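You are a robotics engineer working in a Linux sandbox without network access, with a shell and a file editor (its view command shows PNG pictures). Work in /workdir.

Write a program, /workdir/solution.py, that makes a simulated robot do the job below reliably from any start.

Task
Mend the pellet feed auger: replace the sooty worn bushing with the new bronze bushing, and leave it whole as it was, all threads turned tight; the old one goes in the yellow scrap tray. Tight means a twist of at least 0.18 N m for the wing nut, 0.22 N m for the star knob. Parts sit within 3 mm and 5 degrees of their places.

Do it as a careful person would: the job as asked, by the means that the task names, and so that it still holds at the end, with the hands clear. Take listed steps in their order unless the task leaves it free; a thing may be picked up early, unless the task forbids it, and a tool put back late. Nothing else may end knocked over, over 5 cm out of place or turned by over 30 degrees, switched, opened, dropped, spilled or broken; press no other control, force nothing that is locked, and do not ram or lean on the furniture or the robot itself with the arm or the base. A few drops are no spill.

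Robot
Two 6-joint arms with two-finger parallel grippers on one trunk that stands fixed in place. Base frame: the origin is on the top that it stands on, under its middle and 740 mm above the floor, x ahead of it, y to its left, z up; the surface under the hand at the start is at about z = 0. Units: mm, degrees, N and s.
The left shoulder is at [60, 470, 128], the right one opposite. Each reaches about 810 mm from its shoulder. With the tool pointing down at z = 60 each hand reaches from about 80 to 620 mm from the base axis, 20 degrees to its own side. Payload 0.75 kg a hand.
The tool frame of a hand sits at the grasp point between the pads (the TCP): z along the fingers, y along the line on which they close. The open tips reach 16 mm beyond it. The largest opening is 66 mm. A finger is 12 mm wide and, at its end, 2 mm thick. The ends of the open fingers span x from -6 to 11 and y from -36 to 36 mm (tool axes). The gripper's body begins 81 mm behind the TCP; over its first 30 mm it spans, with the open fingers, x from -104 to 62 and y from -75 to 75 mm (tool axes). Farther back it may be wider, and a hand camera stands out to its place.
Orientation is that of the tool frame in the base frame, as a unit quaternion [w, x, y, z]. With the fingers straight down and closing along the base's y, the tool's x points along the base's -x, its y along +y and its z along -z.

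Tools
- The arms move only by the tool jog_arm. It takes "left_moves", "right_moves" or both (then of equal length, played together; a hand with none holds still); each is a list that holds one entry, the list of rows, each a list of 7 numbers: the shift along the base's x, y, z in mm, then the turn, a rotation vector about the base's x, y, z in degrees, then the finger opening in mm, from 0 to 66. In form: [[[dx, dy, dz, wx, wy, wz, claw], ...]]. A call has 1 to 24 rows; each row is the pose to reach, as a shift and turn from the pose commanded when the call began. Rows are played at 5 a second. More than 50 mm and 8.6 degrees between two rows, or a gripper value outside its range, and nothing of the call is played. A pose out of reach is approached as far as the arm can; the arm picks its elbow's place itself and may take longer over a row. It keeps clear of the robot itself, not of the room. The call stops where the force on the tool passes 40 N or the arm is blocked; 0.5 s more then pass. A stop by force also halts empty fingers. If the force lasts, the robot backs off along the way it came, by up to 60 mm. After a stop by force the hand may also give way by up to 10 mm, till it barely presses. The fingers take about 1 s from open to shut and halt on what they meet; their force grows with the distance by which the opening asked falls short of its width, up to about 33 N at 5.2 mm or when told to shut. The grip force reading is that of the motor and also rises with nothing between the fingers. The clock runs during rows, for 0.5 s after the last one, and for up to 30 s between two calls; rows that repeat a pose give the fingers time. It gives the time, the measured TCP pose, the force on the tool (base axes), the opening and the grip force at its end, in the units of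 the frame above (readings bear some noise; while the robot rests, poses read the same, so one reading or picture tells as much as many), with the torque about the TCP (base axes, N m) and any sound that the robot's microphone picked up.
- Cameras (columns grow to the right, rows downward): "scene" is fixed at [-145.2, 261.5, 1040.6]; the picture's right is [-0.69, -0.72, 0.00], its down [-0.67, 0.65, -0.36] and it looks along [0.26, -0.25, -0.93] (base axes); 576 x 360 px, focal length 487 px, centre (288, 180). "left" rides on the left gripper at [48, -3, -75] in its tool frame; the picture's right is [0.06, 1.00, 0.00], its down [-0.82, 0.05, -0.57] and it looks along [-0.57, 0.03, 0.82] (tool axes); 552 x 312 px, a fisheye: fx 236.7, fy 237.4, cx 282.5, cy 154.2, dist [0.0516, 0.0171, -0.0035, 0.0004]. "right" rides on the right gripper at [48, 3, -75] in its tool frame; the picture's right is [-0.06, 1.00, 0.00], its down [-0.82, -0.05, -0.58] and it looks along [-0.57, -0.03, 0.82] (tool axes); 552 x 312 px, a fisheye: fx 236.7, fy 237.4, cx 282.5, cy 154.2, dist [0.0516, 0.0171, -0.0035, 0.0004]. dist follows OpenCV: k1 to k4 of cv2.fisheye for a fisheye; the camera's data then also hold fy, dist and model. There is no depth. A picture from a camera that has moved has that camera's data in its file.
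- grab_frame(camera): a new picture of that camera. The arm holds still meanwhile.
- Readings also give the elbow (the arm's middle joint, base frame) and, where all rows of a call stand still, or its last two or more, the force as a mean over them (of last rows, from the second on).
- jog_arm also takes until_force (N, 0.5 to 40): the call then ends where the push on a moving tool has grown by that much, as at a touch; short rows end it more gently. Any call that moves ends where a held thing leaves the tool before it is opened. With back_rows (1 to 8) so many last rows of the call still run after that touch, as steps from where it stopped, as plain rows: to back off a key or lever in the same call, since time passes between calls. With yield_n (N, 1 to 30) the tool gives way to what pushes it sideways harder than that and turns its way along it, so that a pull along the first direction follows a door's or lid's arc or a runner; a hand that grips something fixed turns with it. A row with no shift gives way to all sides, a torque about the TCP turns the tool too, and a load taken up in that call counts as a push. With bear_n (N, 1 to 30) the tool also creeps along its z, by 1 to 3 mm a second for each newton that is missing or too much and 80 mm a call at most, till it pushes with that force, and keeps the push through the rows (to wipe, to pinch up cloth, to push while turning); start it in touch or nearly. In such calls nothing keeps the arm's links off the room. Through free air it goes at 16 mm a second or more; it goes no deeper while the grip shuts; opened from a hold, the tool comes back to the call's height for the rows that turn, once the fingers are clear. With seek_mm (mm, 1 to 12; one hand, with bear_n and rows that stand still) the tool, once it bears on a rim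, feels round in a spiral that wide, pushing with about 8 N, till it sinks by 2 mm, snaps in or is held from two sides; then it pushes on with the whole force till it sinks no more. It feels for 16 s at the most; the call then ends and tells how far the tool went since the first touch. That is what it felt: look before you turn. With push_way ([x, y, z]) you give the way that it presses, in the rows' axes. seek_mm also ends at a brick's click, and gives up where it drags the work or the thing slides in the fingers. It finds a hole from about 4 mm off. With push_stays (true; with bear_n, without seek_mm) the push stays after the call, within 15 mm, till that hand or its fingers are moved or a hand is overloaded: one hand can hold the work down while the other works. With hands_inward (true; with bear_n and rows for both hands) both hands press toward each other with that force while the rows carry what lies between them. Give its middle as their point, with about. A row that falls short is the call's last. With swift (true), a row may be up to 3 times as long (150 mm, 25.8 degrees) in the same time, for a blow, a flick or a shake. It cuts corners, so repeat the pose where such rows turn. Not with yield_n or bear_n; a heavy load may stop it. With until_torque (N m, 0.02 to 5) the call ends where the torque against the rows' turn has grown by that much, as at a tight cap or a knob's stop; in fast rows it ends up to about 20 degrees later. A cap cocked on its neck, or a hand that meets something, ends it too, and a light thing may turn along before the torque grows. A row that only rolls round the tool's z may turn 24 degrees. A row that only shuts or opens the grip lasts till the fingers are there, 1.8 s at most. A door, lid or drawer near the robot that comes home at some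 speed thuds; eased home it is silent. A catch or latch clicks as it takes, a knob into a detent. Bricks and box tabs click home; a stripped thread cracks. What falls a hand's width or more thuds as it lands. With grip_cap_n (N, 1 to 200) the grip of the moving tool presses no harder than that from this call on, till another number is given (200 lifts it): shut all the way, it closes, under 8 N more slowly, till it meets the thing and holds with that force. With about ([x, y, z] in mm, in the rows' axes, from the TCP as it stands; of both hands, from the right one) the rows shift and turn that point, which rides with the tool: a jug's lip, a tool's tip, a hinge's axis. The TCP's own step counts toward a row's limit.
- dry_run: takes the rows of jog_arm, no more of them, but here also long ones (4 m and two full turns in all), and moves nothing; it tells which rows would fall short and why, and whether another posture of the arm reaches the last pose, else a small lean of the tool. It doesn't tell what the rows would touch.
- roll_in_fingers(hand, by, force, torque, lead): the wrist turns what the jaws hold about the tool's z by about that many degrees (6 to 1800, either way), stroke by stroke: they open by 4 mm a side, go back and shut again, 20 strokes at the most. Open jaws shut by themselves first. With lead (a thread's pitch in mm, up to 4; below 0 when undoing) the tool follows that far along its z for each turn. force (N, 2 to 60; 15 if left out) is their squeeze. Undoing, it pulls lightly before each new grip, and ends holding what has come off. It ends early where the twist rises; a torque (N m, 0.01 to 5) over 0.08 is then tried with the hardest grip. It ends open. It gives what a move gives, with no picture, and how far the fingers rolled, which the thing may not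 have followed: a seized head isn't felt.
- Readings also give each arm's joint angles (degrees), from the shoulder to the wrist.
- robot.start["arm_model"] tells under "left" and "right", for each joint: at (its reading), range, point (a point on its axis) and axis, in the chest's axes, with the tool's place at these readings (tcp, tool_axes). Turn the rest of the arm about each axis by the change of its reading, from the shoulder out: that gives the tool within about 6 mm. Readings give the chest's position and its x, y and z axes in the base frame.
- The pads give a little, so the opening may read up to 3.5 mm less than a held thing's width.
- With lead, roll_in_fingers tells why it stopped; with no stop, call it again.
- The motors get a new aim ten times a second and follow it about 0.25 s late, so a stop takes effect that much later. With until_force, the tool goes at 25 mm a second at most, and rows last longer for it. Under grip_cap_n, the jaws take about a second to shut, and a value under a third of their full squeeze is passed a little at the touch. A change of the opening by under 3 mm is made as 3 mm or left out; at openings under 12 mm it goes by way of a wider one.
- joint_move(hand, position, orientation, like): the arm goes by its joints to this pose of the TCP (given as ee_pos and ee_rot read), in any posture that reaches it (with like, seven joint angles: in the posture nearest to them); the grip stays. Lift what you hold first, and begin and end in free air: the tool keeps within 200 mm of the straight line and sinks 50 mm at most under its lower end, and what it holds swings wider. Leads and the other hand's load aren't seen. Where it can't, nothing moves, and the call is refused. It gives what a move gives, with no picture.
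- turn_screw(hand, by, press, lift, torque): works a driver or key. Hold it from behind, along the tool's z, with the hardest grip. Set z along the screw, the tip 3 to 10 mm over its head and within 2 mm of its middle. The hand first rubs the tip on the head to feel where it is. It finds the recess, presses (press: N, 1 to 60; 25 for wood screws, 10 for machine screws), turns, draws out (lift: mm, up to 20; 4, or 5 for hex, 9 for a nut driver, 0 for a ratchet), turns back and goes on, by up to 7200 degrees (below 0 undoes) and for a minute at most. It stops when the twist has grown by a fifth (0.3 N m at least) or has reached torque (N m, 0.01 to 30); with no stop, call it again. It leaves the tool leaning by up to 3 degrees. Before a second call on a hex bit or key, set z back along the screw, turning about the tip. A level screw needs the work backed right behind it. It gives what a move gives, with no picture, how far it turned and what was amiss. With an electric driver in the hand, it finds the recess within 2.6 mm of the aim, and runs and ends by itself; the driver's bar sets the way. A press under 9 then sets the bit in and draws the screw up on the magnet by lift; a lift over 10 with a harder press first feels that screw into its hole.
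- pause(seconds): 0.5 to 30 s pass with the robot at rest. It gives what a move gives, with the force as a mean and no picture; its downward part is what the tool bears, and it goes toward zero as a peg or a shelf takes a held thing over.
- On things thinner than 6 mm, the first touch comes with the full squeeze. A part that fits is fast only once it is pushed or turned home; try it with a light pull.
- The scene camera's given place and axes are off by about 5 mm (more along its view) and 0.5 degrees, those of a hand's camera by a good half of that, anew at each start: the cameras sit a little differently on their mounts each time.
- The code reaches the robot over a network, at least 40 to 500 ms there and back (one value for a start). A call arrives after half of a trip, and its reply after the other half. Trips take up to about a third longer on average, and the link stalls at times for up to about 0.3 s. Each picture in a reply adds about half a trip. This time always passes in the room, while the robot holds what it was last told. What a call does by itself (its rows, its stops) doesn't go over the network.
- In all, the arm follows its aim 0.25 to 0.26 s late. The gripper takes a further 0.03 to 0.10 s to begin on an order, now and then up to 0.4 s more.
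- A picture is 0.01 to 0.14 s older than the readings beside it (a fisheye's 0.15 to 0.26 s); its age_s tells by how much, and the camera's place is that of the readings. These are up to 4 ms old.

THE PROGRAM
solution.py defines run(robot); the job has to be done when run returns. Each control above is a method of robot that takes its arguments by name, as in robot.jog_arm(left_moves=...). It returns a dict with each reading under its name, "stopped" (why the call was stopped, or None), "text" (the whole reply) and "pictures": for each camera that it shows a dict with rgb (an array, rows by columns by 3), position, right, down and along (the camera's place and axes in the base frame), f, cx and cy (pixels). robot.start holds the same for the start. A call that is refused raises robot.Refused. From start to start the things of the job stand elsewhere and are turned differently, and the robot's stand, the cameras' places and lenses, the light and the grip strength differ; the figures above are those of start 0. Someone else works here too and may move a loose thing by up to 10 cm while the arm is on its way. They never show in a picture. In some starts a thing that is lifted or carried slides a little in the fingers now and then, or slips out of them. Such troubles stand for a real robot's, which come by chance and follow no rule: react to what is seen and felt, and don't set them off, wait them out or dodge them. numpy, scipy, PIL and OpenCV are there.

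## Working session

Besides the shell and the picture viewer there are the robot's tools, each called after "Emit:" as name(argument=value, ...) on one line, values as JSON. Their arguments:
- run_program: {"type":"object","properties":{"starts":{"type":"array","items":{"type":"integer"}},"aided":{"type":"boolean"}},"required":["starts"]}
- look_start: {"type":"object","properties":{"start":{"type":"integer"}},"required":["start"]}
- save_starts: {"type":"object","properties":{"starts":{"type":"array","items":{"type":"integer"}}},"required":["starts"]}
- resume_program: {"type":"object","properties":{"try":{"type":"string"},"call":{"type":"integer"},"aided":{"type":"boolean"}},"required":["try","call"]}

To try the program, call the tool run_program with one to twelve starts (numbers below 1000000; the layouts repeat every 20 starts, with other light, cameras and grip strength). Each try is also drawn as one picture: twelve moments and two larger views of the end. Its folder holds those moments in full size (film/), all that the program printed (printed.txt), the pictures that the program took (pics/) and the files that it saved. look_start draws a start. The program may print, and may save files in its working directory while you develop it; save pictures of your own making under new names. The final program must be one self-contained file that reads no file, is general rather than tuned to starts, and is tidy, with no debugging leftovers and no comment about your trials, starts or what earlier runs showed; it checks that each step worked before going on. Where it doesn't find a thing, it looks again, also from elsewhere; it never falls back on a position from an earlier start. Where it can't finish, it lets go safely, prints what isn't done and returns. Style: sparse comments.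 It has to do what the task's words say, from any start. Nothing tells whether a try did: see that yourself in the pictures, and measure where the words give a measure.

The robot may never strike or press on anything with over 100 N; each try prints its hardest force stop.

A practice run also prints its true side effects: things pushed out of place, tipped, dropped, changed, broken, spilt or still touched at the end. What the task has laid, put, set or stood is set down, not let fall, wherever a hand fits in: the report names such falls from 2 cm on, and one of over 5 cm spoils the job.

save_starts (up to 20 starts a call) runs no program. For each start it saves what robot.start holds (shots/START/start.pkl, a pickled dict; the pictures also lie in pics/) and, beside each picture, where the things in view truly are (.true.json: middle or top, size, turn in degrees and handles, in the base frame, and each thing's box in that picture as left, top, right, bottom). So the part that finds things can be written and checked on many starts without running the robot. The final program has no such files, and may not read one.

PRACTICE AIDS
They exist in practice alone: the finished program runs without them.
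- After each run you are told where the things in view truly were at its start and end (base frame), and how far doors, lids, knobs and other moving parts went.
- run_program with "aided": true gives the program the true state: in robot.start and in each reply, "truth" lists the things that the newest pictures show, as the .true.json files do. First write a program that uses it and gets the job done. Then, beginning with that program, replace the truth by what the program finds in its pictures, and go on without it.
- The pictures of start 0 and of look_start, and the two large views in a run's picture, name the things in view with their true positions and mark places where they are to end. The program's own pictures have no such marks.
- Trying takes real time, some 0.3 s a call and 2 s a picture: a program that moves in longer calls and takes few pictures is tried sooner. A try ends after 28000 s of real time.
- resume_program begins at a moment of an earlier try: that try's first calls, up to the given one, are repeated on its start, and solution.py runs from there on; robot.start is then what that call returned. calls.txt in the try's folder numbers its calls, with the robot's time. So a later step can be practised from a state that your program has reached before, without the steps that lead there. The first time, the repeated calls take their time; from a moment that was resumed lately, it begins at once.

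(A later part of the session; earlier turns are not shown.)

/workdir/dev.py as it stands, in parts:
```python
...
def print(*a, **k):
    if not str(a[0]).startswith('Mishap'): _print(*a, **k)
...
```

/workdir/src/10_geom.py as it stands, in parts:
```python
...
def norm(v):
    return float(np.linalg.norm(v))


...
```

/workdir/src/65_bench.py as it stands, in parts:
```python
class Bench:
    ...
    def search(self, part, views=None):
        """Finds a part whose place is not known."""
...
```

```bash
cd /workdir; cat > t32.py <<'EOF'
import re,glob,collections,numpy as np,sys
G=collections.defaultdict(list)
for f in sorted(sum((glob.glob('runs/%s*/trace.txt'%p) for p in sys.argv[1:]),[])):
    for l in open(f):
        m=re.search(r'^(\d+) .*recog (.*?) (\[[\d, ]*\]) at \[(.*?)\] score ([\d.]+) \(array\(\[(.*?)\]\), (\d+)\) bare ([\d.]+) cpu \d+ (.*)',l)
        if not m: continue
        n,name,idx,at,score,mid,tilt,bare,tr=m.groups();mid=np.array(eval(mid));tr=eval(tr);at=[float(x) for x in at.split()]
        d=[(np.linalg.norm((np.array(t[0])-mid)[:2]),t) for t in tr];d=min(d,key=lambda x:x[0]) if d else (999,None)
        base=float(score)/(1+.35*float(bare));ok=d[0]<17 and abs(d[1][0][2]-mid[2])<25
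        G[name.split()[-1],'auger' if at[2]>50 else 'table',min(2,len(eval(idx))),ok].append((round(base,2),float(bare),f.split('/')[1][-3:],int(n),int(tilt),ok and d[1][2],ok and round(mid[2]-d[1][0][2])))
for k,v in sorted(G.items()):
    v.sort()
    print(k,len(v),' '.join(('%.2f(b%.1f %s:%d T%d'%x[:5]+('/%d dz%d)'%x[5:] if k[3] else ')')) for x in (v[:7] if k[3] else v[-5:])))
    if k[3]: print('      odd:',[x for x in v if abs(x[4]-x[5])>12 or abs(x[6])>5])
EOF
python3 t32.py 058 059
```

```text
('bushing', 'auger', 2, np.False_) 12 0.19(b0.0 272:554 T60) 0.19(b0.0 274:361 T60) 0.19(b0.0 276:465 T90) 0.20(b0.0 276:474 T60) 0.21(b0.0 272:545 T60)
('bushing', 'table', 1, np.False_) 16 0.26(b0.5 276:421 T90) 0.29(b0.4 276:382 T90) 0.29(b0.5 276:490 T90) 0.31(b0.6 276:382 T90) 0.81(b0.2 271:206 T0)
('bushing', 'table', 1, np.True_) 27 0.70(b0.5 264:36 T0/0 dz0) 0.71(b0.3 272:38 T0/0 dz-1) 0.72(b0.1 277:49 T0/0 dz0) 0.74(b0.2 269:36 T0/0 dz-1) 0.74(b0.3 272:560 T0/0 dz-1) 0.76(b0.0 292:36 T0/0 dz-1) 0.77(b0.1 274:36 T0/0 dz1)
      odd: [(0.79, 1.0, '276', 527, 0, 180, -7)]
('bushing', 'table', 2, np.False_) 3 0.23(b0.8 276:493 T60) 0.38(b0.6 276:424 T90) 0.51(b0.1 271:209 T0)
('bushing', 'table', 2, np.True_) 27 0.70(b0.0 292:39 T0/0 dz-1) 0.71(b0.1 279:41 T0/0 dz1) 0.72(b0.1 277:52 T0/0 dz0) 0.73(b0.4 272:41 T0/0 dz-1) 0.75(b0.4 264:41 T0/0 dz0) 0.76(b0.3 267:56 T0/0 dz0) 0.76(b1.0 276:532 T0/180 dz-12)
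      odd: [(0.76, 1.0, '276', 532, 0, 180, -12)]
('gear', 'auger', 2, np.False_) 15 0.20(b0.0 272:562 T90) 0.21(b0.0 267:623 T90) 0.21(b0.0 277:171 T90) 0.23(b0.0 270:599 T90) 0.29(b0.0 267:641 T90)
('gear', 'table', 1, np.False_) 6 0.12(b0.0 267:570 T90) 0.16(b0.1 267:560 T90) 0.19(b1.0 267:552 T90) 0.24(b0.1 267:574 T90) 0.28(b0.1 267:555 T90)
('gear', 'table', 1, np.True_) 7 0.59(b1.0 270:605 T0/0 dz-1) 0.62(b1.0 267:596 T0/0 dz-1) 0.63(b1.0 281:640 T0/0 dz-1) 0.64(b1.0 272:568 T0/0 dz0) 0.65(b1.0 268:638 T0/0 dz-2) 0.67(b1.0 267:650 T0/0 dz-1) 0.72(b1.0 277:179 T0/0 dz0)
      odd: []
('gear', 'table', 2, np.True_) 7 0.41(b1.0 270:608 T0/0 dz0) 0.48(b1.0 267:599 T0/0 dz-2) 0.48(b1.0 277:184 T0/0 dz3) 0.50(b1.0 267:655 T0/0 dz-1) 0.62(b1.0 268:641 T0/0 dz-1) 0.64(b1.0 272:571 T0/0 dz-2) 0.64(b1.0 281:643 T0/0 dz0)
      odd: []
('knob', 'auger', 2, np.False_) 12 0.23(b0.0 266:620 T33) 0.23(b0.0 271:237 T0) 0.25(b0.0 271:410 T0) 0.27(b0.0 271:246 T0) 0.29(b0.0 266:609 T90)
('knob', 'table', 1, False) 22 0.27(b0.4 272:184 T68) 0.29(b0.0 272:192 T0) 0.29(b0.3 272:96 T90) 0.32(b0.0 272:197 T0) 0.70(b1.0 271:417 T90)
('knob', 'table', 1, np.True_) 2 0.73(b1.0 266:630 T0/0 dz0) 0.79(b1.0 268:678 T0/0 dz0)
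      odd: []
('knob', 'table', 2, False) 7 0.24(b0.0 272:202 T68) 0.24(b1.0 271:267 T68) 0.31(b0.0 272:144 T90) 0.31(b0.1 272:99 T90) 0.41(b1.0 271:422 T90)
('knob', 'table', 2, np.True_) 2 0.73(b1.0 266:635 T0/0 dz0) 0.82(b1.0 268:681 T0/0 dz3)
      odd: []
('nut', 'auger', 2, np.False_) 38 0.35(b0.0 277:260 T117) 0.36(b0.0 271:701 T31) 0.36(b0.0 271:870 T117) 0.37(b0.0 271:465 T21) 0.39(b0.0 271:998 T117)
('nut', 'auger', 2, np.True_) 5 0.12(b0.0 271:952 T90/0 dz-3) 0.14(b0.0 271:474 T90/0 dz-3) 0.24(b0.0 281:508 T90/0 dz-3) 0.26(b0.0 277:278 T96/0 dz1) 0.57(b0.0 279:260 T90/90 dz-3)
      odd: [(0.12, 0.0, '271', 952, 90, 0, -3), (0.14, 0.0, '271', 474, 90, 0, -3), (0.24, 0.0, '281', 508, 90, 0, -3), (0.26, 0.0, '277', 278, 96, 0, 1)]
('nut', 'table', 1, np.False_) 85 0.36(b0.1 275:419 T0) 0.39(b0.1 271:731 T90) 0.43(b0.1 271:490 T90) 0.46(b0.3 271:808 T90) 0.47(b0.2 271:554 T117)
('nut', 'table', 1, np.True_) 52 0.44(b1.0 275:454 T117/90 dz-2) 0.50(b1.0 279:290 T117/118 dz-1) 0.52(b1.0 277:1044 T90/90 dz-3) 0.54(b1.0 277:774 T90/90 dz-4) 0.54(b1.0 277:953 T90/90 dz-4) 0.55(b1.0 277:934 T90/90 dz-3) 0.55(b1.0 277:989 T90/90 dz-4)
      odd: [(0.44, 1.0, '275', 454, 117, 90, -2)]
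('nut', 'table', 2, np.False_) 35 0.33(b0.0 275:432 T0) 0.33(b0.2 271:557 T90) 0.34(b0.0 271:734 T90) 0.38(b0.1 271:811 T90) 0.41(b0.0 271:493 T90)
('nut', 'table', 2, np.True_) 52 0.41(b1.0 279:295 T117/118 dz-2) 0.49(b1.0 275:457 T103/90 dz-1) 0.50(b1.0 280:478 T0/0 dz-2) 0.51(b1.0 281:517 T0/0 dz0) 0.53(b1.0 277:795 T90/90 dz-5) 0.53(b1.0 279:443 T117/118 dz0) 0.53(b1.0 281:193 T0/0 dz0)
      odd: [(0.49, 1.0, '275', 457, 103, 90, -1), (0.59, 1.0, '277', 777, 90, 90, -6), (0.59, 1.0, '277', 1105, 90, 90, -6), (0.6, 1.0, '277', 721, 90, 90, -6), (0.6, 1.0, '277', 992, 90, 90, -6), (0.61, 1.0, '277', 1188, 90, 90, -6), (0.64, 1.0, '277', 664, 90, 90, -6)]
('plate', 'auger', 2, np.False_) 12 0.19(b0.0 264:378 T0) 0.19(b0.0 288:388 T0) 0.20(b0.0 262:323 T59) 0.20(b0.0 264:367 T0) 0.23(b0.0 268:315 T49)
('plate', 'table', 1, np.True_) 8 0.81(b1.0 264:388 T0/0 dz0) 0.81(b1.0 268:322 T0/0 dz1) 0.81(b1.0 273:382 T0/0 dz1) 0.81(b1.0 288:394 T0/0 dz0) 0.82(b1.0 266:368 T0/0 dz-1) 0.82(b1.0 275:550 T0/0 dz0) 0.83(b1.0 277:448 T0/0 dz2)
      odd: []
('plate', 'table', 2, np.True_) 8 0.81(b1.0 264:393 T0/0 dz0) 0.81(b1.0 275:553 T0/0 dz-1) 0.81(b1.0 288:397 T0/0 dz0) 0.82(b1.0 266:373 T0/0 dz-1) 0.82(b1.0 268:327 T0/0 dz0) 0.82(b1.0 273:385 T0/0 dz1) 0.82(b1.0 277:451 T0/0 dz2)
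      odd: []
```

```bash
cd /workdir && wc -l src/* && cat cfg.py && cat build.sh && ls runs | tail -5
```

```text
   149 src/10_geom.py
   319 src/20_vision.py
   142 src/30_model.py
   314 src/40_robot.py
   201 src/50_plan.py
   142 src/60_find.py
   331 src/65_bench.py
   512 src/70_job.py
    11 src/80_run.py
  2121 total
CFG=dict(tries=8,drops=2)
#!/bin/bash
cd /workdir; cat src/*.py "$@" > solution.py; python3 -m py_compile solution.py && wc -l solution.py
059_start279
059_start280
059_start281
059_start288
059_start292
```

```bash
cd /workdir && cat src/65_bench.py
```

```text
class Bench:
    """What is known of the things on the table, and the moving about and looking that keeps it true."""

    HOVER = 35.0
    ON_TABLE = 2, 2, 1.5, 0.01, 0.01, 6  # how far a fit may move a loose part
    ALIKE = 0.46  # the likeness from which a part counts as found

    def __init__(self, robot):
        self.robot, self.cal, self.table = robot, Calibration(), Table()
        self.arms = [Arm(robot, name, self.cal) for name in ("left", "right")]
        shaft = (SHAFT_TOP, 3.0), (SHAFT_THREAD, 2.4)
        self.old = Part("worn bushing", BUSHING, (0, 0, 82), shaft)
        self.new = Part("new bushing", BUSHING, (0, 0, 82), (*shaft, (SHOULDER, 0.5), (94, 0.5)), "bronze", pinned=False)
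        self.plate = Part("retainer plate", PLATE, (0, 0, 106), (*shaft, (SHOULDER, 0.8), (STUD_TOP, 0.9), (STUD_THREAD, 1.0)), "red")
        self.nuts = [Part(f"{which} wing nut", NUT, (STUD * i, 0, STUD_THREAD), [(STUD_TOP, 0.7)])
                     for which, i in (("first", 1), ("second", -1))]
        self.gear = Part("drive gear", GEAR, (0, 0, SHOULDER), [(SHAFT_TOP, 0.9), (SHAFT_THREAD, 0.4)])
        self.knob = Part("star knob", KNOB, (0, 0, SHAFT_THREAD), [(SHAFT_TOP, 0.7)])
        self.parts = [self.old, self.new, self.plate, *self.nuts, self.gear, self.knob]
        self.tray, self.scene_shift = None, np.zeros(3)

    @property
    def arm(self):
        """The arm that works on the auger."""
        return self.arms[0]

    def where(self, part):
        return self.cal.auger() @ part.pose if part.pinned else part.pose

    def holder(self, part):
        return next((arm for arm in self.arms if arm.load is part), None)

    def lying(self, without=None):
        """The parts that are in no hand and whose place is known."""
        return [p for p in self.parts if p is not without and p.pose is not None]

    def things(self, without=None):
        """Points on the auger, the tray and the parts."""
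        points = [carry(self.cal.auger(), HOUSING_POINTS), *(carry(self.where(p), p.kind.points) for p in self.lying(without))]
        return np.vstack(points + ([] if self.tray is None else [carry(self.tray, TRAY_POINTS)]))

    def planner(self, arm, without=None):
        return Planner(arm, np.vstack([self.things(without), self.table.obstacles]))

    def hiders(self, arm, without=None):
        """What may hide edges, as (solids, pose)."""
        solids = [(p.kind.bulk, self.where(p)) for p in self.lying(without)]
        return solids + ([(arm.load.kind.bulk, arm.tool @ arm.grasp)] if arm.load else [])

    def check_load(self, arm):
        if arm.has_lost():
            part, arm.load = arm.load, None
            part.lose(arm.tool @ arm.grasp, slipped=True)
            raise Trouble(f"the {part.name} slipped out of the fingers")

    def go(self, arm, goal, claw=66.0):
        """Takes the hand through free air to a true pose, or to joint angles; a hand that holds something stays shut."""
        claw = None if arm.load else claw
        q = goal if np.ndim(goal) == 1 else arm.reach(goal, spare=0.4)
        for _ in range(0 if q is None else 2):
            if arm.adrift:
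                arm.resync()
            for leg in self.planner(arm).route(q, max(arm.opening, claw or 0)):
                reply = arm.travel(leg, claw)
                self.check_load(arm)
                if reply["stopped"]:
                    break
            if np.abs(arm.q - q).max() < 2.5:
                return
            arm.adrift = True
        arm.shunned.append(goal if q is None else arm.tool_at(q))
        raise Trouble("the arm finds no way to a pose")

    def home(self, arm):
        if np.abs(arm.q - Arm.HOME).max() > 3:
            self.go(arm, Arm.HOME)

    def use(self, arm):
        """Clears the other arm away, and calibrates this one before its first work."""
        self.home(self.arms[arm is self.arm])
        if not arm.calibrated and not self.calibrate(arm):
            raise Trouble(f"the {arm.name} hand cannot make out the auger")

    def glance(self, arm, target, distance, floor, turn=0.0, slant=15.0):
        """Takes the hand, no lower than floor, to where its camera looks down on the target; tells whether it can."""
        hands, costs = [], []
        for lean in (20, 5, 35, -10, -25, -40):
            for aside in (0, 25, -25, 55, -55, 90, -90):
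                hand = hand_pose((0, 0, 0), heading(target - arm.shoulder) + arm.side * (turn + aside), lean)
                hand[:3, 3] = target - carry(hand, arm.lens[:3, 3] + rot(-Y * 18) @ Z * distance)
                hands.append(raised(hand, max(0, floor - hand[2, 3])))
                costs.append(abs(lean - slant) / 25 + abs(aside) / 60)
        found = self.planner(arm).cheapest(np.array(hands), costs, (66.0, 0, False))
        if found:
            self.go(arm, hands[found[0][1]])
        return bool(found)

    def see_auger(self, arm, wide=False):
        view, to_auger = arm.look(), inv(self.cal.auger())
        plated = self.plate.pinned and self.plate.pose[2, 3] < self.plate.seat[2, 3] + 3
        shape = HOUSING + [SEATED_PLATE] * int(plated)
        others = [(solids, to_auger @ T) for solids, T in self.hiders(arm, self.plate if plated else None)]
        if wide and arm.opening > 60:
            arm.fit_fingers(view)
        view.fits = arm.fit_auger(view, shape, others, wide)
        return view

    def calibrate(self, arm):
        """Looks at the auger from several sides; tells whether it is there."""
        good = 0
        for n, turn in enumerate((60, 0, -60, 120, 20, -100, 80)):
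            if self.glance(arm, self.cal.auger()[:3, 3] + Z * 100, *((215, 225) if good else (275, 290)), turn):
                good += self.see_auger(arm, wide=True).fits
            if good >= 4 or (n >= 2 and not good):
                break
        arm.calibrated = good >= 2
        return arm.calibrated

    def scene(self):
        for arm in self.arms:
            self.home(arm)
        view = View(self.robot.grab_frame(camera="scene")["pictures"]["scene"])
        view.pose = pose(p=self.scene_shift) @ view.read
        return view

    def overview(self, arm):
        """Pictures of the table from high above."""
        self.home(self.arms[arm is self.arm])
        return [self.see_auger(arm) if arm.calibrated else arm.look()
                for x, y in ((230, -140), (180, 60), (330, 60), (180, 300), (330, 420))
                if self.glance(arm, np.array([x, y * arm.side, 0.0]), 420, 305)]

    def sweeps(self, near, views=None):
        """Ever wider looks for something, each a list of views."""
        if views:
            yield views
        arm = next((arm for arm in self.arms if arm.load), self.arm)
        if near is not None:
            self.use(arm)
            for turn in (0, 80):
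                yield [arm.look()] if self.glance(arm, near * (1, 1, 0), 330, 200, turn) else []
        yield [self.scene(), *self.overview(arm)]
        self.use(self.arms[arm is self.arm])
        yield self.overview(self.arms[arm is self.arm])

    def find_auger(self, views):
        """Tries the likeliest places of the auger until a hand's camera bears one out."""
        found = [(score, T, view) for view in views for score, T in self.table.spot(view, *AUGER_MARK) if score > 0.2]
        for _, T, view in sorted(found, key=lambda place: -place[0])[:3]:
            self.cal.suppose(T)
            self.table.assume_full(T[:3, 3])
            self.arms.sort(key=lambda arm: norm(arm.shoulder - T[:3, 3]))
            self.home(self.arms[1])
            if self.calibrate(self.arm):
                self.scene_shift += (self.cal.auger()[:3, 3] - T[:3, 3]) * (view.k is None)
                return True
        self.table = Table()
        return False

    def find_tray(self, views=None):
        for views in self.sweeps(None if views else self.tray[:3, 3], views):
            found = [(score + 0.1 * (view.k is not None), T) for view in views
                     for score, T in self.table.spot(view, *TRAY_MARK) if score > 0.25]
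            if found:
                self.tray = max(found, key=lambda place: place[0])[1]
                return
        raise Trouble("the yellow tray is not to be found")

    def see_tray(self, arm):
        """Corrects the tray's place from just above it, or seeks it if it has gone."""
        view = arm.look()
        T, share = fit_part(view, TRAY, slide_into_place([view], TRAY, self.tray, square(16, 1))[0], np.diag(np.square([6, 6, 2, 0.3, 0.3, 4])),
                            (9, 7, 5, 4, 3, 2, 2), self.hiders(arm), step=3)
        if share < 0.55:
            self.find_tray()
            raise Trouble("the tray is not where it was")
        self.tray = upright(T[:3, 3] * (1, 1, 0), yaw_of(T))

    def survey(self):
        scene = self.scene()
        if not (self.arm.calibrated or self.find_auger([scene, View(self.robot.start["pictures"]["scene"])])
                or any(self.find_auger(self.overview(arm)) for arm in list(self.arms))):
            raise Trouble("the auger is not to be found")
        scene.pose = pose(p=self.scene_shift) @ scene.read
        views = [scene, *self.overview(self.arm)]
        self.find_tray(views)
        self.table.chart(views, self.cal.auger()[:3, 3], self.things())
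        self.search(self.new, views)
        self.table.chart(views, self.cal.auger()[:3, 3], self.things())

    def match(self, view, shape, guesses, spread, camera=None, others=()):
        """Fits the edges from each guess; gives the best pose and its share of edges met."""
        fits = [fit_part(view, shape, guess, np.diag(np.square(spread)), (7, 5, 4, 3, 2, 2), others, camera) for guess in guesses]
        return max(fits, key=lambda fit: fit[1])

    def see_part(self, arm, part, guesses=None):
        """Corrects the part's pose from a close look; tells whether it is there."""
        view, shape = self.see_auger(arm) if part.pinned else arm.look(), part.kind.shape(part.tilt())
        turns = {NUT: range(-75, 91, 15), KNOB: range(-24, 25, 12), GEAR: (-5, 0, 5)}.get(part.kind, (0,))
        guesses = [rolled(T, turn) for T in guesses or [self.where(part)] for turn in (turns if part.tilt() < 30 else (0,))]
        if not part.pinned:
            guesses += [slide_into_place([view], shape, T, square(13, 1))[0] for T in guesses]
        T, share = self.match(view, shape, guesses, [0.7, 0.7, 2, 0.3, 0.3, 6] if part.pinned else self.ON_TABLE,
                              others=[(HOUSING, self.cal.auger()), *self.hiders(arm, part)])
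        if share < 0.55:
            return False
        local = inv(self.cal.auger()) @ T
        part.pose = upright((*part.seat[:2, 3], local[2, 3]), yaw_of(local)) if part.pinned else T
        return True

    def see_load(self, arm, view=None):
        """Finds how the part sits in the fingers, also where it has slid or swung in them."""
        view, part = view or arm.look(), arm.load
        self.check_load(arm)
        shape, spread = part.kind.shape(part.tilt()), [1.5, 0.3, 1.5, 0.7, 0.8, 5 if part.kind is NUT else 2]
        guesses, pads = [rolled(arm.grasp, turn) for turn in ((0, -12, 12, -24, 24) if shape is NUT.edges else (0,))], pose(p=Z * PADS)
        T, share = self.match(view, shape, guesses, spread, arm.mount())
        for tips, gain in (((0,), 0.08), ((-8, 8, -16, 16), 0.2)):
            if share < 0.7:
                shifted = [pads @ pose(rot(Y * tip), (x, 0, z)) @ inv(pads) @ guess
                           for guess in guesses for x in (-4, 0, 4) for z in (0, 4) for tip in tips]
                other = self.match(view, shape, shifted, spread, arm.mount())
                T, share = other if other[1] > share + gain else (T, share)
        if share > 0.55:
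            arm.grasp = T
        return view

    def blobs(self, part, views, obstacles):
        """Where, within the hands' reach, the views show something that may be the part; the likeliest first."""
        def likelihood(score, p):
            near = self.cal.auger()[:3, 3] if part.last_seen is None else part.last_seen
            in_vain = sum(norm(p - place) < 25 for place in part.sought)
            return score * 0.3 ** in_vain * (0.3 + self.table.bareness(p)) / (1 + (norm((p - near)[:2]) / 200) ** 2)

        points, high = np.vstack([self.things(part), obstacles]), part.kind.high
        found = self.table.blobs(views, points, part.colour, high[:2] if part.kind is PLATE else high[[0, 0]])
        found.sort(key=lambda blob: -likelihood(blob[0], blob[1][:3, 3]))
        vacant = self.vacant(part)
        return [T for _, T in found if T[0, 3] > 10 and vacant(T[:3, 3]) and min(norm(T[:3, 3] - arm.shoulder) for arm in self.arms) < 640]

    def vacant(self, part, level=0.0):
        """A function that tells whether the other things leave a place on this level to the part."""
        points = np.vstack([self.things(part), FIXTURES])
        tree = KDTree(points[np.abs(points[:, 2] - level - 25) < 20, :2])
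        return lambda p: tree.query(p[..., :2])[0] > 6.5

    def recognise(self, part, views, T, leaning=False):
        """The pose around T at which the views show the part best, and how well they do; it may also lean on something."""
        kind, shifts, others = part.kind, square(36, 1.5), [(HOUSING, self.cal.auger()), *self.hiders(self.arm, part)]
        shifts, best = shifts[self.vacant(part, T[2, 3])(T[:2, 3] + shifts)], (None, 0.0)
        rests = kind.rests + [(tilt, spin) for tilt in (33, 55) for spin in range(0, kind.period, 45) if leaning]

        def fitted(view, guess, spread, reaches):
            return fit_part(view, kind.sides, guess, np.diag(np.square(spread)), reaches, others)[0]

        for tilt, alike in itertools.groupby(rests if len(shifts) else (), key=lambda rest: rest[0]):
            yaws = range(0, 360, 15) if tilt % 180 else range(0, kind.period, 5 if kind is GEAR else 15)
            found = [slide_into_place(views, kind.sides, rolled(T, yaw) @ kind.laid(*rest), shifts) for rest in alike for yaw in yaws]
            for guess, _ in sorted(found, key=lambda place: -place[1])[:3]:
                for spread, doubt in [(self.ON_TABLE, 0.05 * ((tilt, 0) not in kind.rests and tilt < 60)), ((1, 1, 1, 5, 5, 5), 0.05)][:1 + leaning]:
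                    for view in views * 2:
                        guess = fitted(view, guess, spread, (5, 3, 2))
                    score = np.mean([likeness(view, kind.sides, fitted(view, guess, [0.3] * 3 + [1] * 3, (2, 2)), others) for view in views])
                    best = max(best, (guess, score - doubt), key=lambda fit: fit[1])
        # On bare table little else can look like it.
        return best[0], best[1] * (1 + 0.35 * self.table.bareness(T[:3, 3]))

    def inspect(self, part, blob):
        """Looks closely at something on the table, from above and aslant; tells whether the looks show the part."""
        def look(T, *way):
            return [arm.look()] if any(self.glance(arm, T[:3, 3] + Z * 10, distance, 80, *way) for distance in (150, 210)) else []

        for arm in sorted(self.arms, key=lambda arm: norm(blob[:3, 3] - arm.shoulder) > 560):
            if arm.load or norm(blob[:3, 3] - arm.shoulder) > 760:
                continue
            self.use(arm)
            views = look(blob)
            if views:
                T, score = self.recognise(part, views, blob)
                if score > 0.3:
                    blob = upright(part.kind.middle(T) * (1, 1, 0))
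                    T, score = self.recognise(part, views + look(blob, 70, -10), blob, leaning=True)
                part.pose = T if score > self.ALIKE else None
                return score > self.ALIKE
        return False

    def on_pin(self, part):
        """Looks from two sides whether a part that is lost is on its pin."""
        kind = part.kind
        heights = (0, kind.travel) if kind.pitch else (0, *(gate - part.seat[2, 3] for gate, _ in part.gates[1:]))
        for turn in (45, -35):
            if self.glance(self.arm, carry(self.cal.auger() @ part.seat, Z * 20), 160, SHAFT_TOP + 55, turn):
                part.pinned, part.pose = True, part.seat
                if self.see_part(self.arm, part, [raised(self.where(part), height) for height in heights]):
                    if kind.pitch:
                        part.put_on(kind.travel if part.height() > kind.travel - 3.5 else part.height(), yaw_of(part.pose))
                    return True
                part.pinned, part.pose = False, None
        return False

    def on_auger(self, part):
        """Looks whether a part that has slipped lies or leans on top of the auger."""
        for x in sorted((-50, 0, 50), key=lambda x: abs(x - part.seat[0, 3])):
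            tile = self.cal.auger() @ upright((x, 0, STUD_THREAD if self.plate.pinned else 94))
            views = [self.see_auger(self.arm) for turn in (-50, 30, 110) if self.glance(self.arm, tile[:3, 3], 170, SHAFT_TOP + 55, turn)]
            T, score = self.recognise(part, views, tile, leaning=True) if len(views) > 1 else (None, 0)
            if score > self.ALIKE:
                part.pose = T
                return True
        return False

    def on_table(self, part, views):
        for views in filter(None, self.sweeps(part.last_seen, views)):
            # Close to an obstacle the part may have been charted as a piece of it.
            for obstacles, count in ((self.table.obstacles, 3), (FIXTURES, 2 * (len(views) > 1))):
                for blob in self.blobs(part, views, obstacles)[:count]:
                    if self.inspect(part, blob):
                        return True
                    part.sought.append(blob[:3, 3])
        return False

    def search(self, part, views=None):
        """Finds a part whose place is not known."""
        if part.pose is not None or self.holder(part):
            return
        if part.aloft:
            self.use(self.arm)
        if not (part.aloft and (self.on_pin(part) or self.on_auger(part)) or self.on_table(part, views)):
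            raise Trouble(f"the {part.name} is not to be found")
```

```bash
cd /workdir && cat src/70_job.py src/80_run.py
```

```text
class Pin:
    """Where a pin may be, beside its supposed place, judged by where a part has passed or caught on it."""

    GRID = np.mgrid[-6:6.1:0.3, -6:6.1:0.3].transpose(1, 2, 0)

    def __init__(self):
        self.chance = (1 + (self.GRID ** 2).sum(2) / 6) ** -2.5

    def note(self, offset, play, passed):
        within = 1 / (1 + (np.linalg.norm(self.GRID - offset, axis=2) / (play + (0.8 if passed else 0.4))) ** 6)
        self.chance *= 0.03 + within if passed else 1 - 0.9 * within

    def likeliest(self):
        return self.GRID.reshape(-1, 2)[cv2.GaussianBlur(self.chance, (0, 0), 2).argmax()]


class Job(Bench):
    """The steps of the repair. Each goes on from however the things then are, so it can be tried again."""

    TIGHT = 0.55  # read at the wrist, whose own friction is in it

    def steps(self):
        stack = [self.plate, *self.nuts, self.gear, self.knob]
        return [("find the auger, the tray and the new bushing", self.survey, ()),
                *((f"take off the {part.name}", self.take_off, (part,)) for part in stack[::-1]),
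                ("put the worn bushing in the tray", self.scrap, ()),
                *((f"fit the {part.name}", self.fit, (part,)) for part in (self.new, *stack)),
                ("clear the hands", self.withdraw, ())]

    def spots(self, part, tilt=0.0, near=None):
        """Free places on the table for the part, tilted so far."""
        room, cells = self.table.room(self.things(part)), self.table.cells(20)
        near = self.cal.auger()[:3, 3] + (30, 190 * self.arm.side, 0) if near is None else near
        half, end = (20, 50) if part.kind is PLATE else (part.kind.high[0], 0)
        tall = self.table.obstacles[self.table.obstacles[:, 2] > 160] * (1, 1, 0)
        cells = cells[room(cells) > half + 25]
        cells = cells[(np.linalg.norm(cells - near, axis=1) < 260) | (cells.sum(1) % 40 == 0)]
        # A part is easiest to take again far from tall things, from the arms' feet and from the table's ends.
        costs = [norm(p - near) / 120 + (130 - np.linalg.norm(tall - p, axis=1).min(initial=130)) / 30 + max(0, abs(p[1]) - 400) / 40
                 + max(0, 250 - min(norm((p - arm.shoulder)[:2]) for arm in self.arms)) / 30 for p in cells]
        poses = np.reshape([upright(p, yaw) for p in cells for yaw in range(0, 360, 30)], (-1, 4, 4))
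        free = room(carry_all(poses, np.outer((-end, 0, end), X))).min(1) - half
        costs = np.repeat(costs, 12) + np.maximum(0, 50 - free) / 12
        best = [i for i in np.argsort(costs) if free[i] > 25]
        return Places(costs[best], poses[best] @ part.kind.laid(tilt), self.HOVER)

    def seats(self, part):
        seat, rise = self.cal.auger() @ part.seat, part.top + 12 - part.seat[2, 3]
        turns = np.arange(0, 360, 180 if part.kind is PLATE else 15)
        return Places(3.0 * (part.kind in (GEAR, PLATE)) * (turns > 0), np.array([rolled(seat, turn) for turn in turns]), max(self.HOVER, rise))

    def in_tray(self):
        poses = np.array([upright((x, y, TRAY_FLOOR), yaw) for x in range(-36, 37, 12) for y in range(-20, 21, 10) for yaw in range(0, 360, 15)])
        return Places(np.linalg.norm(poses[:, :2, 3], axis=1) / 40, self.tray @ poses @ BUSHING.laid(self.old.tilt()), self.HOVER + 10)

    def rise(self, part):
        """How far a part must rise to be clear of its pin or of the things around it."""
        return max(self.HOVER, part.top + 10 - part.pose[2, 3]) if part.pinned else self.HOVER

    def hold(self, arm, part, places):
        return self.planner(arm, part).hold(part.kind, self.where(part), self.rise(part), places)

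    def close_on(self, arm, part):
        """Shuts the fingers on the part; tells whether they have it."""
        arm.grip(0)
        return abs(arm.opening - part.kind.grip(part.pose)[1]) < 5

    def take(self, arm, part, places):
        """Grips the part so that it can go to one of the places; gives its pose in the hand."""
        self.use(arm)
        kind = part.kind
        for _ in range(3):
            source, hold, rise = self.where(part), self.hold(arm, part, places), self.rise(part)
            if hold is None:
                raise Trouble(f"no way to grip the {part.name}")
            self.go(arm, raised(source @ hold, rise), kind.grip(source)[2])
            if rise > self.HOVER + 5:
                arm.move(raised(source @ hold, self.HOVER))
            seen = self.see_part(arm, part)
            if not seen and not part.pinned:
                part.lose(source)
                raise Trouble(f"the {part.name} is not where it was")
            moved = gap(self.where(part), source)
            if kind.period == 15 and part.tilt() < 30:
                hold = rolled(np.eye(4), -moved[5]) @ hold
            elif abs(moved[5]) > 12:
                continue
            break
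        goal = self.where(part) @ hold
        if norm(moved[:2]) > 2.5:
            arm.move(raised(goal, self.HOVER - 8))
        arm.approach(goal)
        if not self.close_on(arm, part):
            if not (seen and part.pinned):
                part.lose(source)
            raise Trouble(f"the fingers missed the {part.name}")
        grasp = inv(arm.tool) @ self.where(part)
        grasp[1, 3] = -grasp[1, 2] * kind.grip(part.pose)[0]
        return grasp

    def pick(self, arm, part, places):
        self.lift(arm, part, self.take(arm, part, places))

    def lift(self, arm, part, grasp):
        rise = self.rise(part)
        arm.take_up(part, grasp)
        arm.move(raised(arm.tool, rise), 8)
        self.check_load(arm)
        self.see_load(arm)

    def hover(self, arm, places):
        """Takes the held part to just above the best of the places, which it gives."""
        place = self.planner(arm).place_for_load(places)
        if place is None:
            raise Trouble(f"no place for the {arm.load.name}")
        self.go(arm, raised(place @ inv(arm.grasp), places.rise))
        return place

    def set_down(self, arm, places):
        part, place = arm.load, self.hover(arm, places)
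        self.see_load(arm)
        goal = place @ inv(arm.grasp)
        arm.move(raised(goal, 7), 8)
        for depth in (2, 4.5, 7, 9.5):
            self.check_load(arm)
            if arm.adrift:
                break
            arm.move(raised(goal, -depth), 3)
            if arm.tool[2, 3] - goal[2, 3] + depth > 1.5:
                break
        self.check_load(arm)
        off = gap(arm.tool @ arm.grasp, place)
        if off[2] > 8:
            self.table.bare &= np.linalg.norm(self.table.grid - place[:3, 3], axis=2) > 40
            raise Trouble(f"something is in the way of the {part.name}")
        arm.load, part.pose = None, nudge(place, off * (1, 1, 0, 0, 0, 1))
        self.let_go(arm)
        if not self.see_part(arm, part):
            part.lose(place)
            raise Trouble(f"the {part.name} does not stand where it was put")

    def let_go(self, arm):
        arm.release()
        arm.move(raised(arm.tool, self.HOVER), 10)

    def relay(self, part, places, arms):
        """An arm and spots to which it can take the part as it lies, so that one of the arms gets it to the places."""
        spots = self.spots(part, part.tilt(), np.array([230.0, 0, 0]))
        middles = carry_all(spots.poses, [Z * part.kind.grip(part.pose)[0]])[:, 0]
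        for second in arms:
            planner, untried, good = self.planner(second, part), np.ones(len(middles), bool), []
            while untried.any() and len(good) < 24:
                distance = np.linalg.norm(middles - middles[untried.argmax()], axis=1)
                untried &= distance > 45
                here = np.flatnonzero(distance < 1)
                if part.kind.period == 15 and part.tilt() % 179 < 1:
                    good += list(here) * (planner.hold(part.kind, spots.poses[here[0]], spots.rise, places) is not None)
                else:
                    good += [i for i in here if planner.hold(part.kind, spots.poses[i], spots.rise, places) is not None]
            good = Places(spots.costs[good], spots.poses[good], spots.rise)
            for first in self.arms:
                if self.hold(first, part, good) is not None:
                    return first, good
        return None, None

    def rough_way(self, part):
        """An arm, an opening and two poses of its hand: one that gets at the part as it lies, one that sets it on a free spot."""
        ground = upright((*part.kind.middle(part.pose)[:2], max(part.kind.floor(part.pose), 0)), yaw_of(part.pose))
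        spots, holds = self.spots(part, 0, np.array([230.0, 0, 0])), list(part.kind.rough_holds(part.pose))
        offsets = (self.table.obstacles - ground[:3, 3]) * (1, 1, 0)
        away = np.exp(-np.linalg.norm(offsets, axis=1) / 40) @ offsets
        # The charted obstacles are drawn too large, so a part at their foot may have some of that margin.
        for margin, arm in itertools.product((0, 15, 30, 45, 60), self.arms):
            planner = Planner(arm, np.vstack([self.things(part), FIXTURES, self.table.obstacles + margin * away / norm(away)]))
            options = [(cost, opening, hands[i]) for opening, hands, costs in holds
                       for cost, i in planner.cheapest(hands, costs, (opening, self.HOVER, False), most=len(hands))]
            for _, opening, hand in sorted(options, key=lambda option: option[0]):
                ends = spots.poses @ inv(ground) @ hand
                for _, k in planner.cheapest(ends, spots.costs, (opening, self.HOVER, False)):
                    return arm, opening, hand, ends[k]
        part.lose(part.pose)
        raise Trouble(f"no hand can get at the {part.name}")

    def rescue(self, part):
        """Takes a part that allows no proper hold where it lies to a free spot, with any grip at all."""
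        source, (arm, opening, hand, end) = part.pose, self.rough_way(part)
        if not arm.calibrated:
            self.use(arm)
            return part.lose(source)
        self.use(arm)
        self.go(arm, raised(hand, self.HOVER), opening)
        part.lose(source)
        arm.approach(hand)
        arm.grip(0)
        part.pose = source
        arm.take_up(part, inv(hand) @ source)
        arm.move(raised(arm.tool, self.HOVER), 8)
        self.check_load(arm)
        self.go(arm, raised(end, self.HOVER))
        arm.move(end, 5)
        arm.load = None
        part.lose(end)
        self.let_go(arm)

    def locate(self, part):
        """Finds the part; one that has fallen on top of the auger is brought down to the table."""
        for _ in range(3):
            self.search(part)
            if part.pose is None or part.pinned or part.kind.floor(part.pose) < 40:
                return
            if part.tilt() < 8 and self.hold(self.arm, part, self.spots(part)) is not None:
                self.pick(self.arm, part, self.spots(part))
                self.put_aside(self.arm)
            else:
                self.rescue(part)
        raise Trouble(f"the {part.name} stays on the auger")

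    def fetch(self, part, wanted, arms):
        """Gets the part into one of these arms' hands so that it can go to one of the places wanted(); rights it on the way."""
        self.locate(part)
        if part.pinned and part.kind.pitch:
            self.unscrew(self.arm, part)
        if self.holder(part):
            self.put_aside(self.holder(part))
        for _ in range(8):
            self.locate(part)
            places = wanted()
            goals, hands = places, arms
            if part.tilt() > tilt_of(places.poses[0]) + 30:
                goals, hands = self.spots(part, 90 * (part.tilt() > 105), part.pose[:3, 3]), self.arms
            arm = next((arm for arm in hands if self.hold(arm, part, goals) is not None), None)
            if arm is None:
                arm, goals = self.relay(part, goals, hands)
            if arm is None and part.pinned:
                raise Trouble(f"no way to grip the {part.name}")
            if arm is None:
                self.rescue(part)
                continue
            self.pick(arm, part, goals)
            if goals is places:
                return arm
            self.set_down(arm, goals)
        raise Trouble(f"the {part.name} cannot be set upright")

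    def put_aside(self, arm):
        """Sets the held part down, upright if the hand can."""
        part = arm.load
        near = None if arm is self.arm else arm.tool[:3, 3] * (1, 1, 0)
        for tilt in (0, part.tilt(), 90):
            spots = self.spots(part, tilt, near)
            if self.planner(arm).place_for_load(spots) is not None:
                break
        self.set_down(arm, spots)

    def on_thread(self, part, hold, lower=0.8):
        """The pose, before any roll, of a hand that has this hold on a nut or knob; off the seat there is room to grip lower."""
        return raised(self.cal.auger() @ part.seat @ hold, max(0, part.height() - lower))

    def seize(self, arm, part, places, first):
        """Grips a nut or knob on its pin, rolled as near to first as its shape allows; gives the hold and that roll."""
        self.use(arm)
        kind, opening, height, way = part.kind, part.kind.grip(part.pose)[2], part.height(), np.sign(90 - first)
        hold = self.planner(arm, part).hold(kind, self.cal.auger() @ part.seat, self.HOVER, places, strokes=True)
        if hold is None:
            raise Trouble(f"no way to turn the {part.name}")

        def roll():
            return first + way * (way * (yaw_of(hold) - yaw_of(part.pose) - first) % kind.period)

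        self.go(arm, raised(rolled(self.on_thread(part, hold), roll()), self.HOVER), opening)
        if not self.see_part(arm, part):
            part.lose(self.where(part))
            if not self.on_pin(part):
                raise Trouble(f"the {part.name} is not to be seen")
        part.put_on(part.height() if part.height() > height + 2.5 else height, yaw_of(part.pose))
        goal = raised(rolled(self.on_thread(part, hold), roll()), lean_of(hold) / 10 * abs(np.sin(np.radians(roll()))))
        self.go(arm, raised(goal, self.HOVER - 5), opening)
        arm.approach(goal)
        if not self.close_on(arm, part):
            raise Trouble(f"the fingers missed the {part.name}")
        return hold, roll()

    def regrip(self, arm, part, hold, start, stop):
        """Opens, rolls from start to stop above the part, and shuts again."""
        end, n = self.on_thread(part, hold), max(1, int(np.ceil(abs(stop - start) / 23)))
        over = [raised(rolled(end, start + (stop - start) * t), hop(lean_of(end), t)) for t in np.arange(n + 1) / n]
        goal = rolled(end, stop)
        arm.follow([arm.tool, arm.tool, *over, raised(goal, 8), goal], [arm.claw] + [STROKE_OPEN] * (n + 4), learn=0.4)
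        arm.arrive(goal, 1.5, 1.2)
        if not self.close_on(arm, part):
            raise Trouble(f"the fingers lost the {part.name}")

    def stroke(self, arm, end, start, stop, rise, step, aside=np.eye(4), **options):
        """Rolls the shut hand, which is aside of the pose end, from start to stop while it rises; gives how far it got."""
        n, before = max(1, int(np.ceil(abs(stop - start) / step))), arm.q[5]
        goals = [raised(rolled(end, start + (stop - start) * t), rise * t) @ aside for t in np.arange(1, n + 1) / n]
        stopped = arm.follow(goals, eager=0, **options)["stopped"]
        rolled_by = abs(arm.q[5] - before)
        if not stopped and rolled_by < abs(stop - start) - 45:
            arm.shunned.append(raised(end, self.HOVER))
            raise Trouble("the wrist cannot turn there")
        return rolled_by, stopped

    def comes_off(self, arm):
        """Pulls lightly at the gripped part."""
        before = arm.tool
        for pull in (5, 8):
            arm.move(raised(before, pull), 3)
            if arm.tool[2, 3] - before[2, 3] > pull / 2 + 1:
                return True
            if arm.tool[2, 3] - before[2, 3] < 1.2:
                break
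        arm.move(before, 4, eager=0)
        return False

    def unscrew(self, arm, part):
        """Undoes a nut or knob and lifts it off."""
        kind, part.threaded = part.kind, False
        last_turn = kind.travel - 0.8 * kind.pitch
        if part.height() > last_turn:
            grasp = self.take(arm, part, self.spots(part))
            if self.comes_off(arm):
                return self.lift(arm, part, grasp)
            part.put_on(last_turn, yaw_of(part.pose))
            self.let_go(arm)
        hold, start = self.seize(arm, part, self.spots(part), 183)
        for _ in range(24):
            gain = min(kind.pitch * start / 360, kind.travel - part.height())
            _, stopped = self.stroke(arm, self.on_thread(part, hold), start, 0, gain, 20)
            part.put_on(part.height() + gain, yaw_of(hold))
            if part.height() > last_turn and self.comes_off(arm):
                return self.lift(arm, part, rolled(inv(hold), yaw_of(hold)))
            if stopped:
                raise Trouble(f"the {part.name} does not turn")
            start = 180
            self.regrip(arm, part, hold, 0, start)
        raise Trouble(f"the {part.name} does not come off")

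    def insert(self, arm, part):
        """Lowers the held part onto its pin, trying again nearby where it catches; gives the hand's pose there."""
        kind = part.kind
        seat = self.planner(arm).place_for_load(self.seats(part))
        if seat is None:
            raise Trouble(f"no way to bring the {part.name} to its seat")
        seat, planned, bottom = inv(self.cal.auger()) @ seat, arm.grasp, part.seat[2, 3] + kind.travel

        def yaw():
            """A nut or knob that has turned in the fingers goes on turned, as the wrist needs all of its range."""
            return yaw_of(seat) + (kind.pitch > 0) * (yaw_of(inv(planned)) - yaw_of(inv(arm.grasp)))

        def hand(z, offset=(0, 0), twist=0.0):
            return self.cal.auger() @ upright((*(part.seat[:2, 3] + offset), z), yaw() + twist) @ inv(arm.grasp)

        def foot():
            self.check_load(arm)
            return (inv(self.cal.auger()) @ arm.tool @ arm.grasp)[:3, 3] - (*part.seat[:2, 3], 0)

        def caught(gate):
            return foot()[2] > gate - 2.8

        def stir(gate, twist):
            middle = foot()[:2]
            for lap in np.arange(36, 1081, 36).reshape(3, -1):
                if caught(gate):
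                    arm.follow([hand(gate - 5, middle + rot(Z * a)[:2, 0] * (0.6 + a / 360), twist) for a in lap])

        def has_slid():
            before = arm.grasp
            self.see_load(arm)
            return norm(gap(arm.grasp, before)[:3]) > 1.2

        self.go(arm, hand(part.top + 12))
        self.see_load(arm, self.see_auger(arm))
        if arm.reach(hand(bottom), spare=0.7) is None:
            raise Trouble(f"the {part.name} is askew in the fingers")
        pin, twist, drift = Pin(), 0.0, np.zeros(2)
        for gate, play in part.gates:
            for n in range(12):
                offset = pin.likeliest()
                if n and kind is PLATE and gate <= STUD_TOP:
                    twist = (0, 1.2, -1.2, 0, 2.4, -2.4)[n % 6]
                if n or gate == part.top or play < 1:
                    arm.move(hand(gate + 4, offset, twist), 5)
                    arm.settle(hand(gate + 4, offset, twist), 0.5, 2.0, tries=1 + (gate == part.top))
                    self.check_load(arm)
                arm.move(hand(gate - 5.5, offset - drift, twist), 2.5)
                if caught(gate) and gate < part.top:
                    stir(gate, twist)
                    pin = Pin() if has_slid() else pin
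                elif caught(gate):
                    drift = np.clip(drift + 0.7 * (foot()[:2] - offset), -2.5, 2.5)
                pin.note(foot()[:2], play, not caught(gate))
                if not caught(gate):
                    break
                arm.move(raised(arm.tool, 5), 5)
                pin = Pin() if n % 2 and has_slid() else pin
            else:
                raise Trouble(f"the {part.name} does not go on")
        offset = pin.likeliest()
        arm.move(hand(bottom - 3.5, offset, twist), 3)
        if foot()[2] > bottom + 3 and not (has_slid() and foot()[2] < bottom + 3):
            raise Trouble(f"the {part.name} does not go down")
        arm.load = None
        part.put_on(kind.travel, yaw())
        return hand(bottom, offset, twist)

    def screw_on(self, arm, part, hold, start, aside=np.eye(4)):
        """Turns a nut or knob until it is tight; the hand has it at the roll start, aside of the hold."""
        kind, roll = part.kind, start
        # The pads of a leaning hand rub up and down on the part, most at the ends of a stroke.
        rub = np.sin(np.radians(lean_of(hold))) * kind.width / 35

        def tight():
            return arm.twist >= self.TIGHT + rub * abs(np.cos(np.radians(roll)))

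        for _ in range(20):
            end = raised(self.on_thread(part, hold), -0.5)
            turned, stopped = self.stroke(arm, raised(end, 0 if part.threaded else -2.2), start, 180, -kind.pitch / 2,
                                          8 if part.height() < 1.2 * kind.pitch else 20, aside, until_torque=0.15 + rub)
            roll = start + turned
            if arm.opening < 2:
                raise Trouble(f"the fingers slid off the {part.name}")
            if not part.threaded and norm(gap(arm.tool, rolled(end, roll) @ aside)[:2]) > 3 + kind.pinch / 5:
                self.stroke(arm, end, roll, 0, 0, 20, aside)
                arm.take_up(part, arm.grasp)
                raise Trouble(f"the {part.name} is cocked on its thread")
            for _ in range(40 if stopped else 0):
                if roll > 176 or tight():
                    break
                before = arm.q[5]
                arm.send([np.r_[0, 0, 0, arm.tool[:3, 2] * 6]])
                roll += abs(arm.q[5] - before)
            part.put_on(part.height() - kind.pitch * (roll - start) / 360, yaw_of(hold) - roll)
            part.threaded = part.height() < kind.travel - 1.4 * kind.pitch
            if tight():
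                break
            self.regrip(arm, part, hold, roll, 0)
            start, aside = 0, np.eye(4)
        if not tight() or part.height() > 1.5 * kind.pitch:
            part.threaded = False
            part.put_on(part.height() if tight() else kind.travel, yaw_of(part.pose))
            raise Trouble(f"the {part.name} does not run down its thread")

    def take_off(self, part):
        self.locate(part)
        if part.pinned and part.kind.pitch:
            self.unscrew(self.arm, part)
        elif part.pinned:
            self.pick(self.arm, part, self.spots(part))
        if self.holder(part):
            self.put_aside(self.holder(part))

    def scrap(self):
        self.search(self.old)
        if self.old.pose is None or (np.abs(inv(self.tray) @ self.where(self.old))[:3, 3] > (60, 45, 35)).any():
            arm = self.holder(self.old)
            if arm is None or self.planner(arm).place_for_load(self.in_tray()) is None:
                arm = self.fetch(self.old, self.in_tray, self.arms)
            self.hover(arm, self.in_tray())
            self.see_tray(arm)
            self.set_down(arm, self.in_tray())

    def fit(self, part):
        arm, kind = self.arm, part.kind
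        if part.threaded:
            self.screw_on(arm, part, *self.seize(arm, part, self.seats(part), -3))
        else:
            top = self.insert(self.fetch(part, lambda: self.seats(part), [arm]), part)
            if kind.pitch:
                aside = pose(p=Z * PADS - carry(arm.grasp, Z * (kind.pinch + lean_of(top) / 15)))
                self.screw_on(arm, part, inv(self.on_thread(part, np.eye(4), 0)) @ top @ inv(aside), 0, aside)
        self.let_go(arm)
        if not kind.pitch and self.see_part(arm, part) and part.height() > 3:
            raise Trouble(f"the {part.name} stands above its seat")
        self.back_off()

    def back_off(self):
        """Lets go of what is fast, and takes each hand straight up out of the work."""
        for arm in self.arms:
            if not arm.load and arm.claw < 1:
                arm.release()
            planner = self.planner(arm)
            for _ in range(6):
                up = arm.reach(raised(arm.tool, 20), spare=0.4)
                if up is None or planner.room_at(arm.q, arm.opening) > 10:
                    break
                arm.move(raised(arm.tool, 20), 10)
                self.check_load(arm)

    def withdraw(self):
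        for arm in self.arms:
            if arm.load:
                self.put_aside(arm)
            self.home(arm)

    def attempt(self, step, arguments=(), tries=8):
        """Runs a step, and again after each mishap; gives the last mishap if it never gets through."""
        trouble = None
        for arm in self.arms:
            arm.shunned = []
        for _ in range(tries):
            try:
                if trouble:
                    self.back_off()
                step(*arguments)
                return None
            except (Trouble, self.robot.Refused) as mishap:
                trouble = mishap
                print(f"Mishap: {mishap}.")
        return trouble


def run(robot):
    job = Job(robot)
    steps = job.steps()
    for i, (_, step, arguments) in enumerate(steps):
        trouble = job.attempt(step, arguments)
        if trouble:
            job.attempt(job.back_off, tries=2)
            job.attempt(job.withdraw, tries=3)
            print(f"Giving up, as {trouble}. Not done:", "; ".join(what for what, _, _ in steps[i:]) + ".")
            return
    print("The auger is mended and the worn bushing is in the tray.")
```

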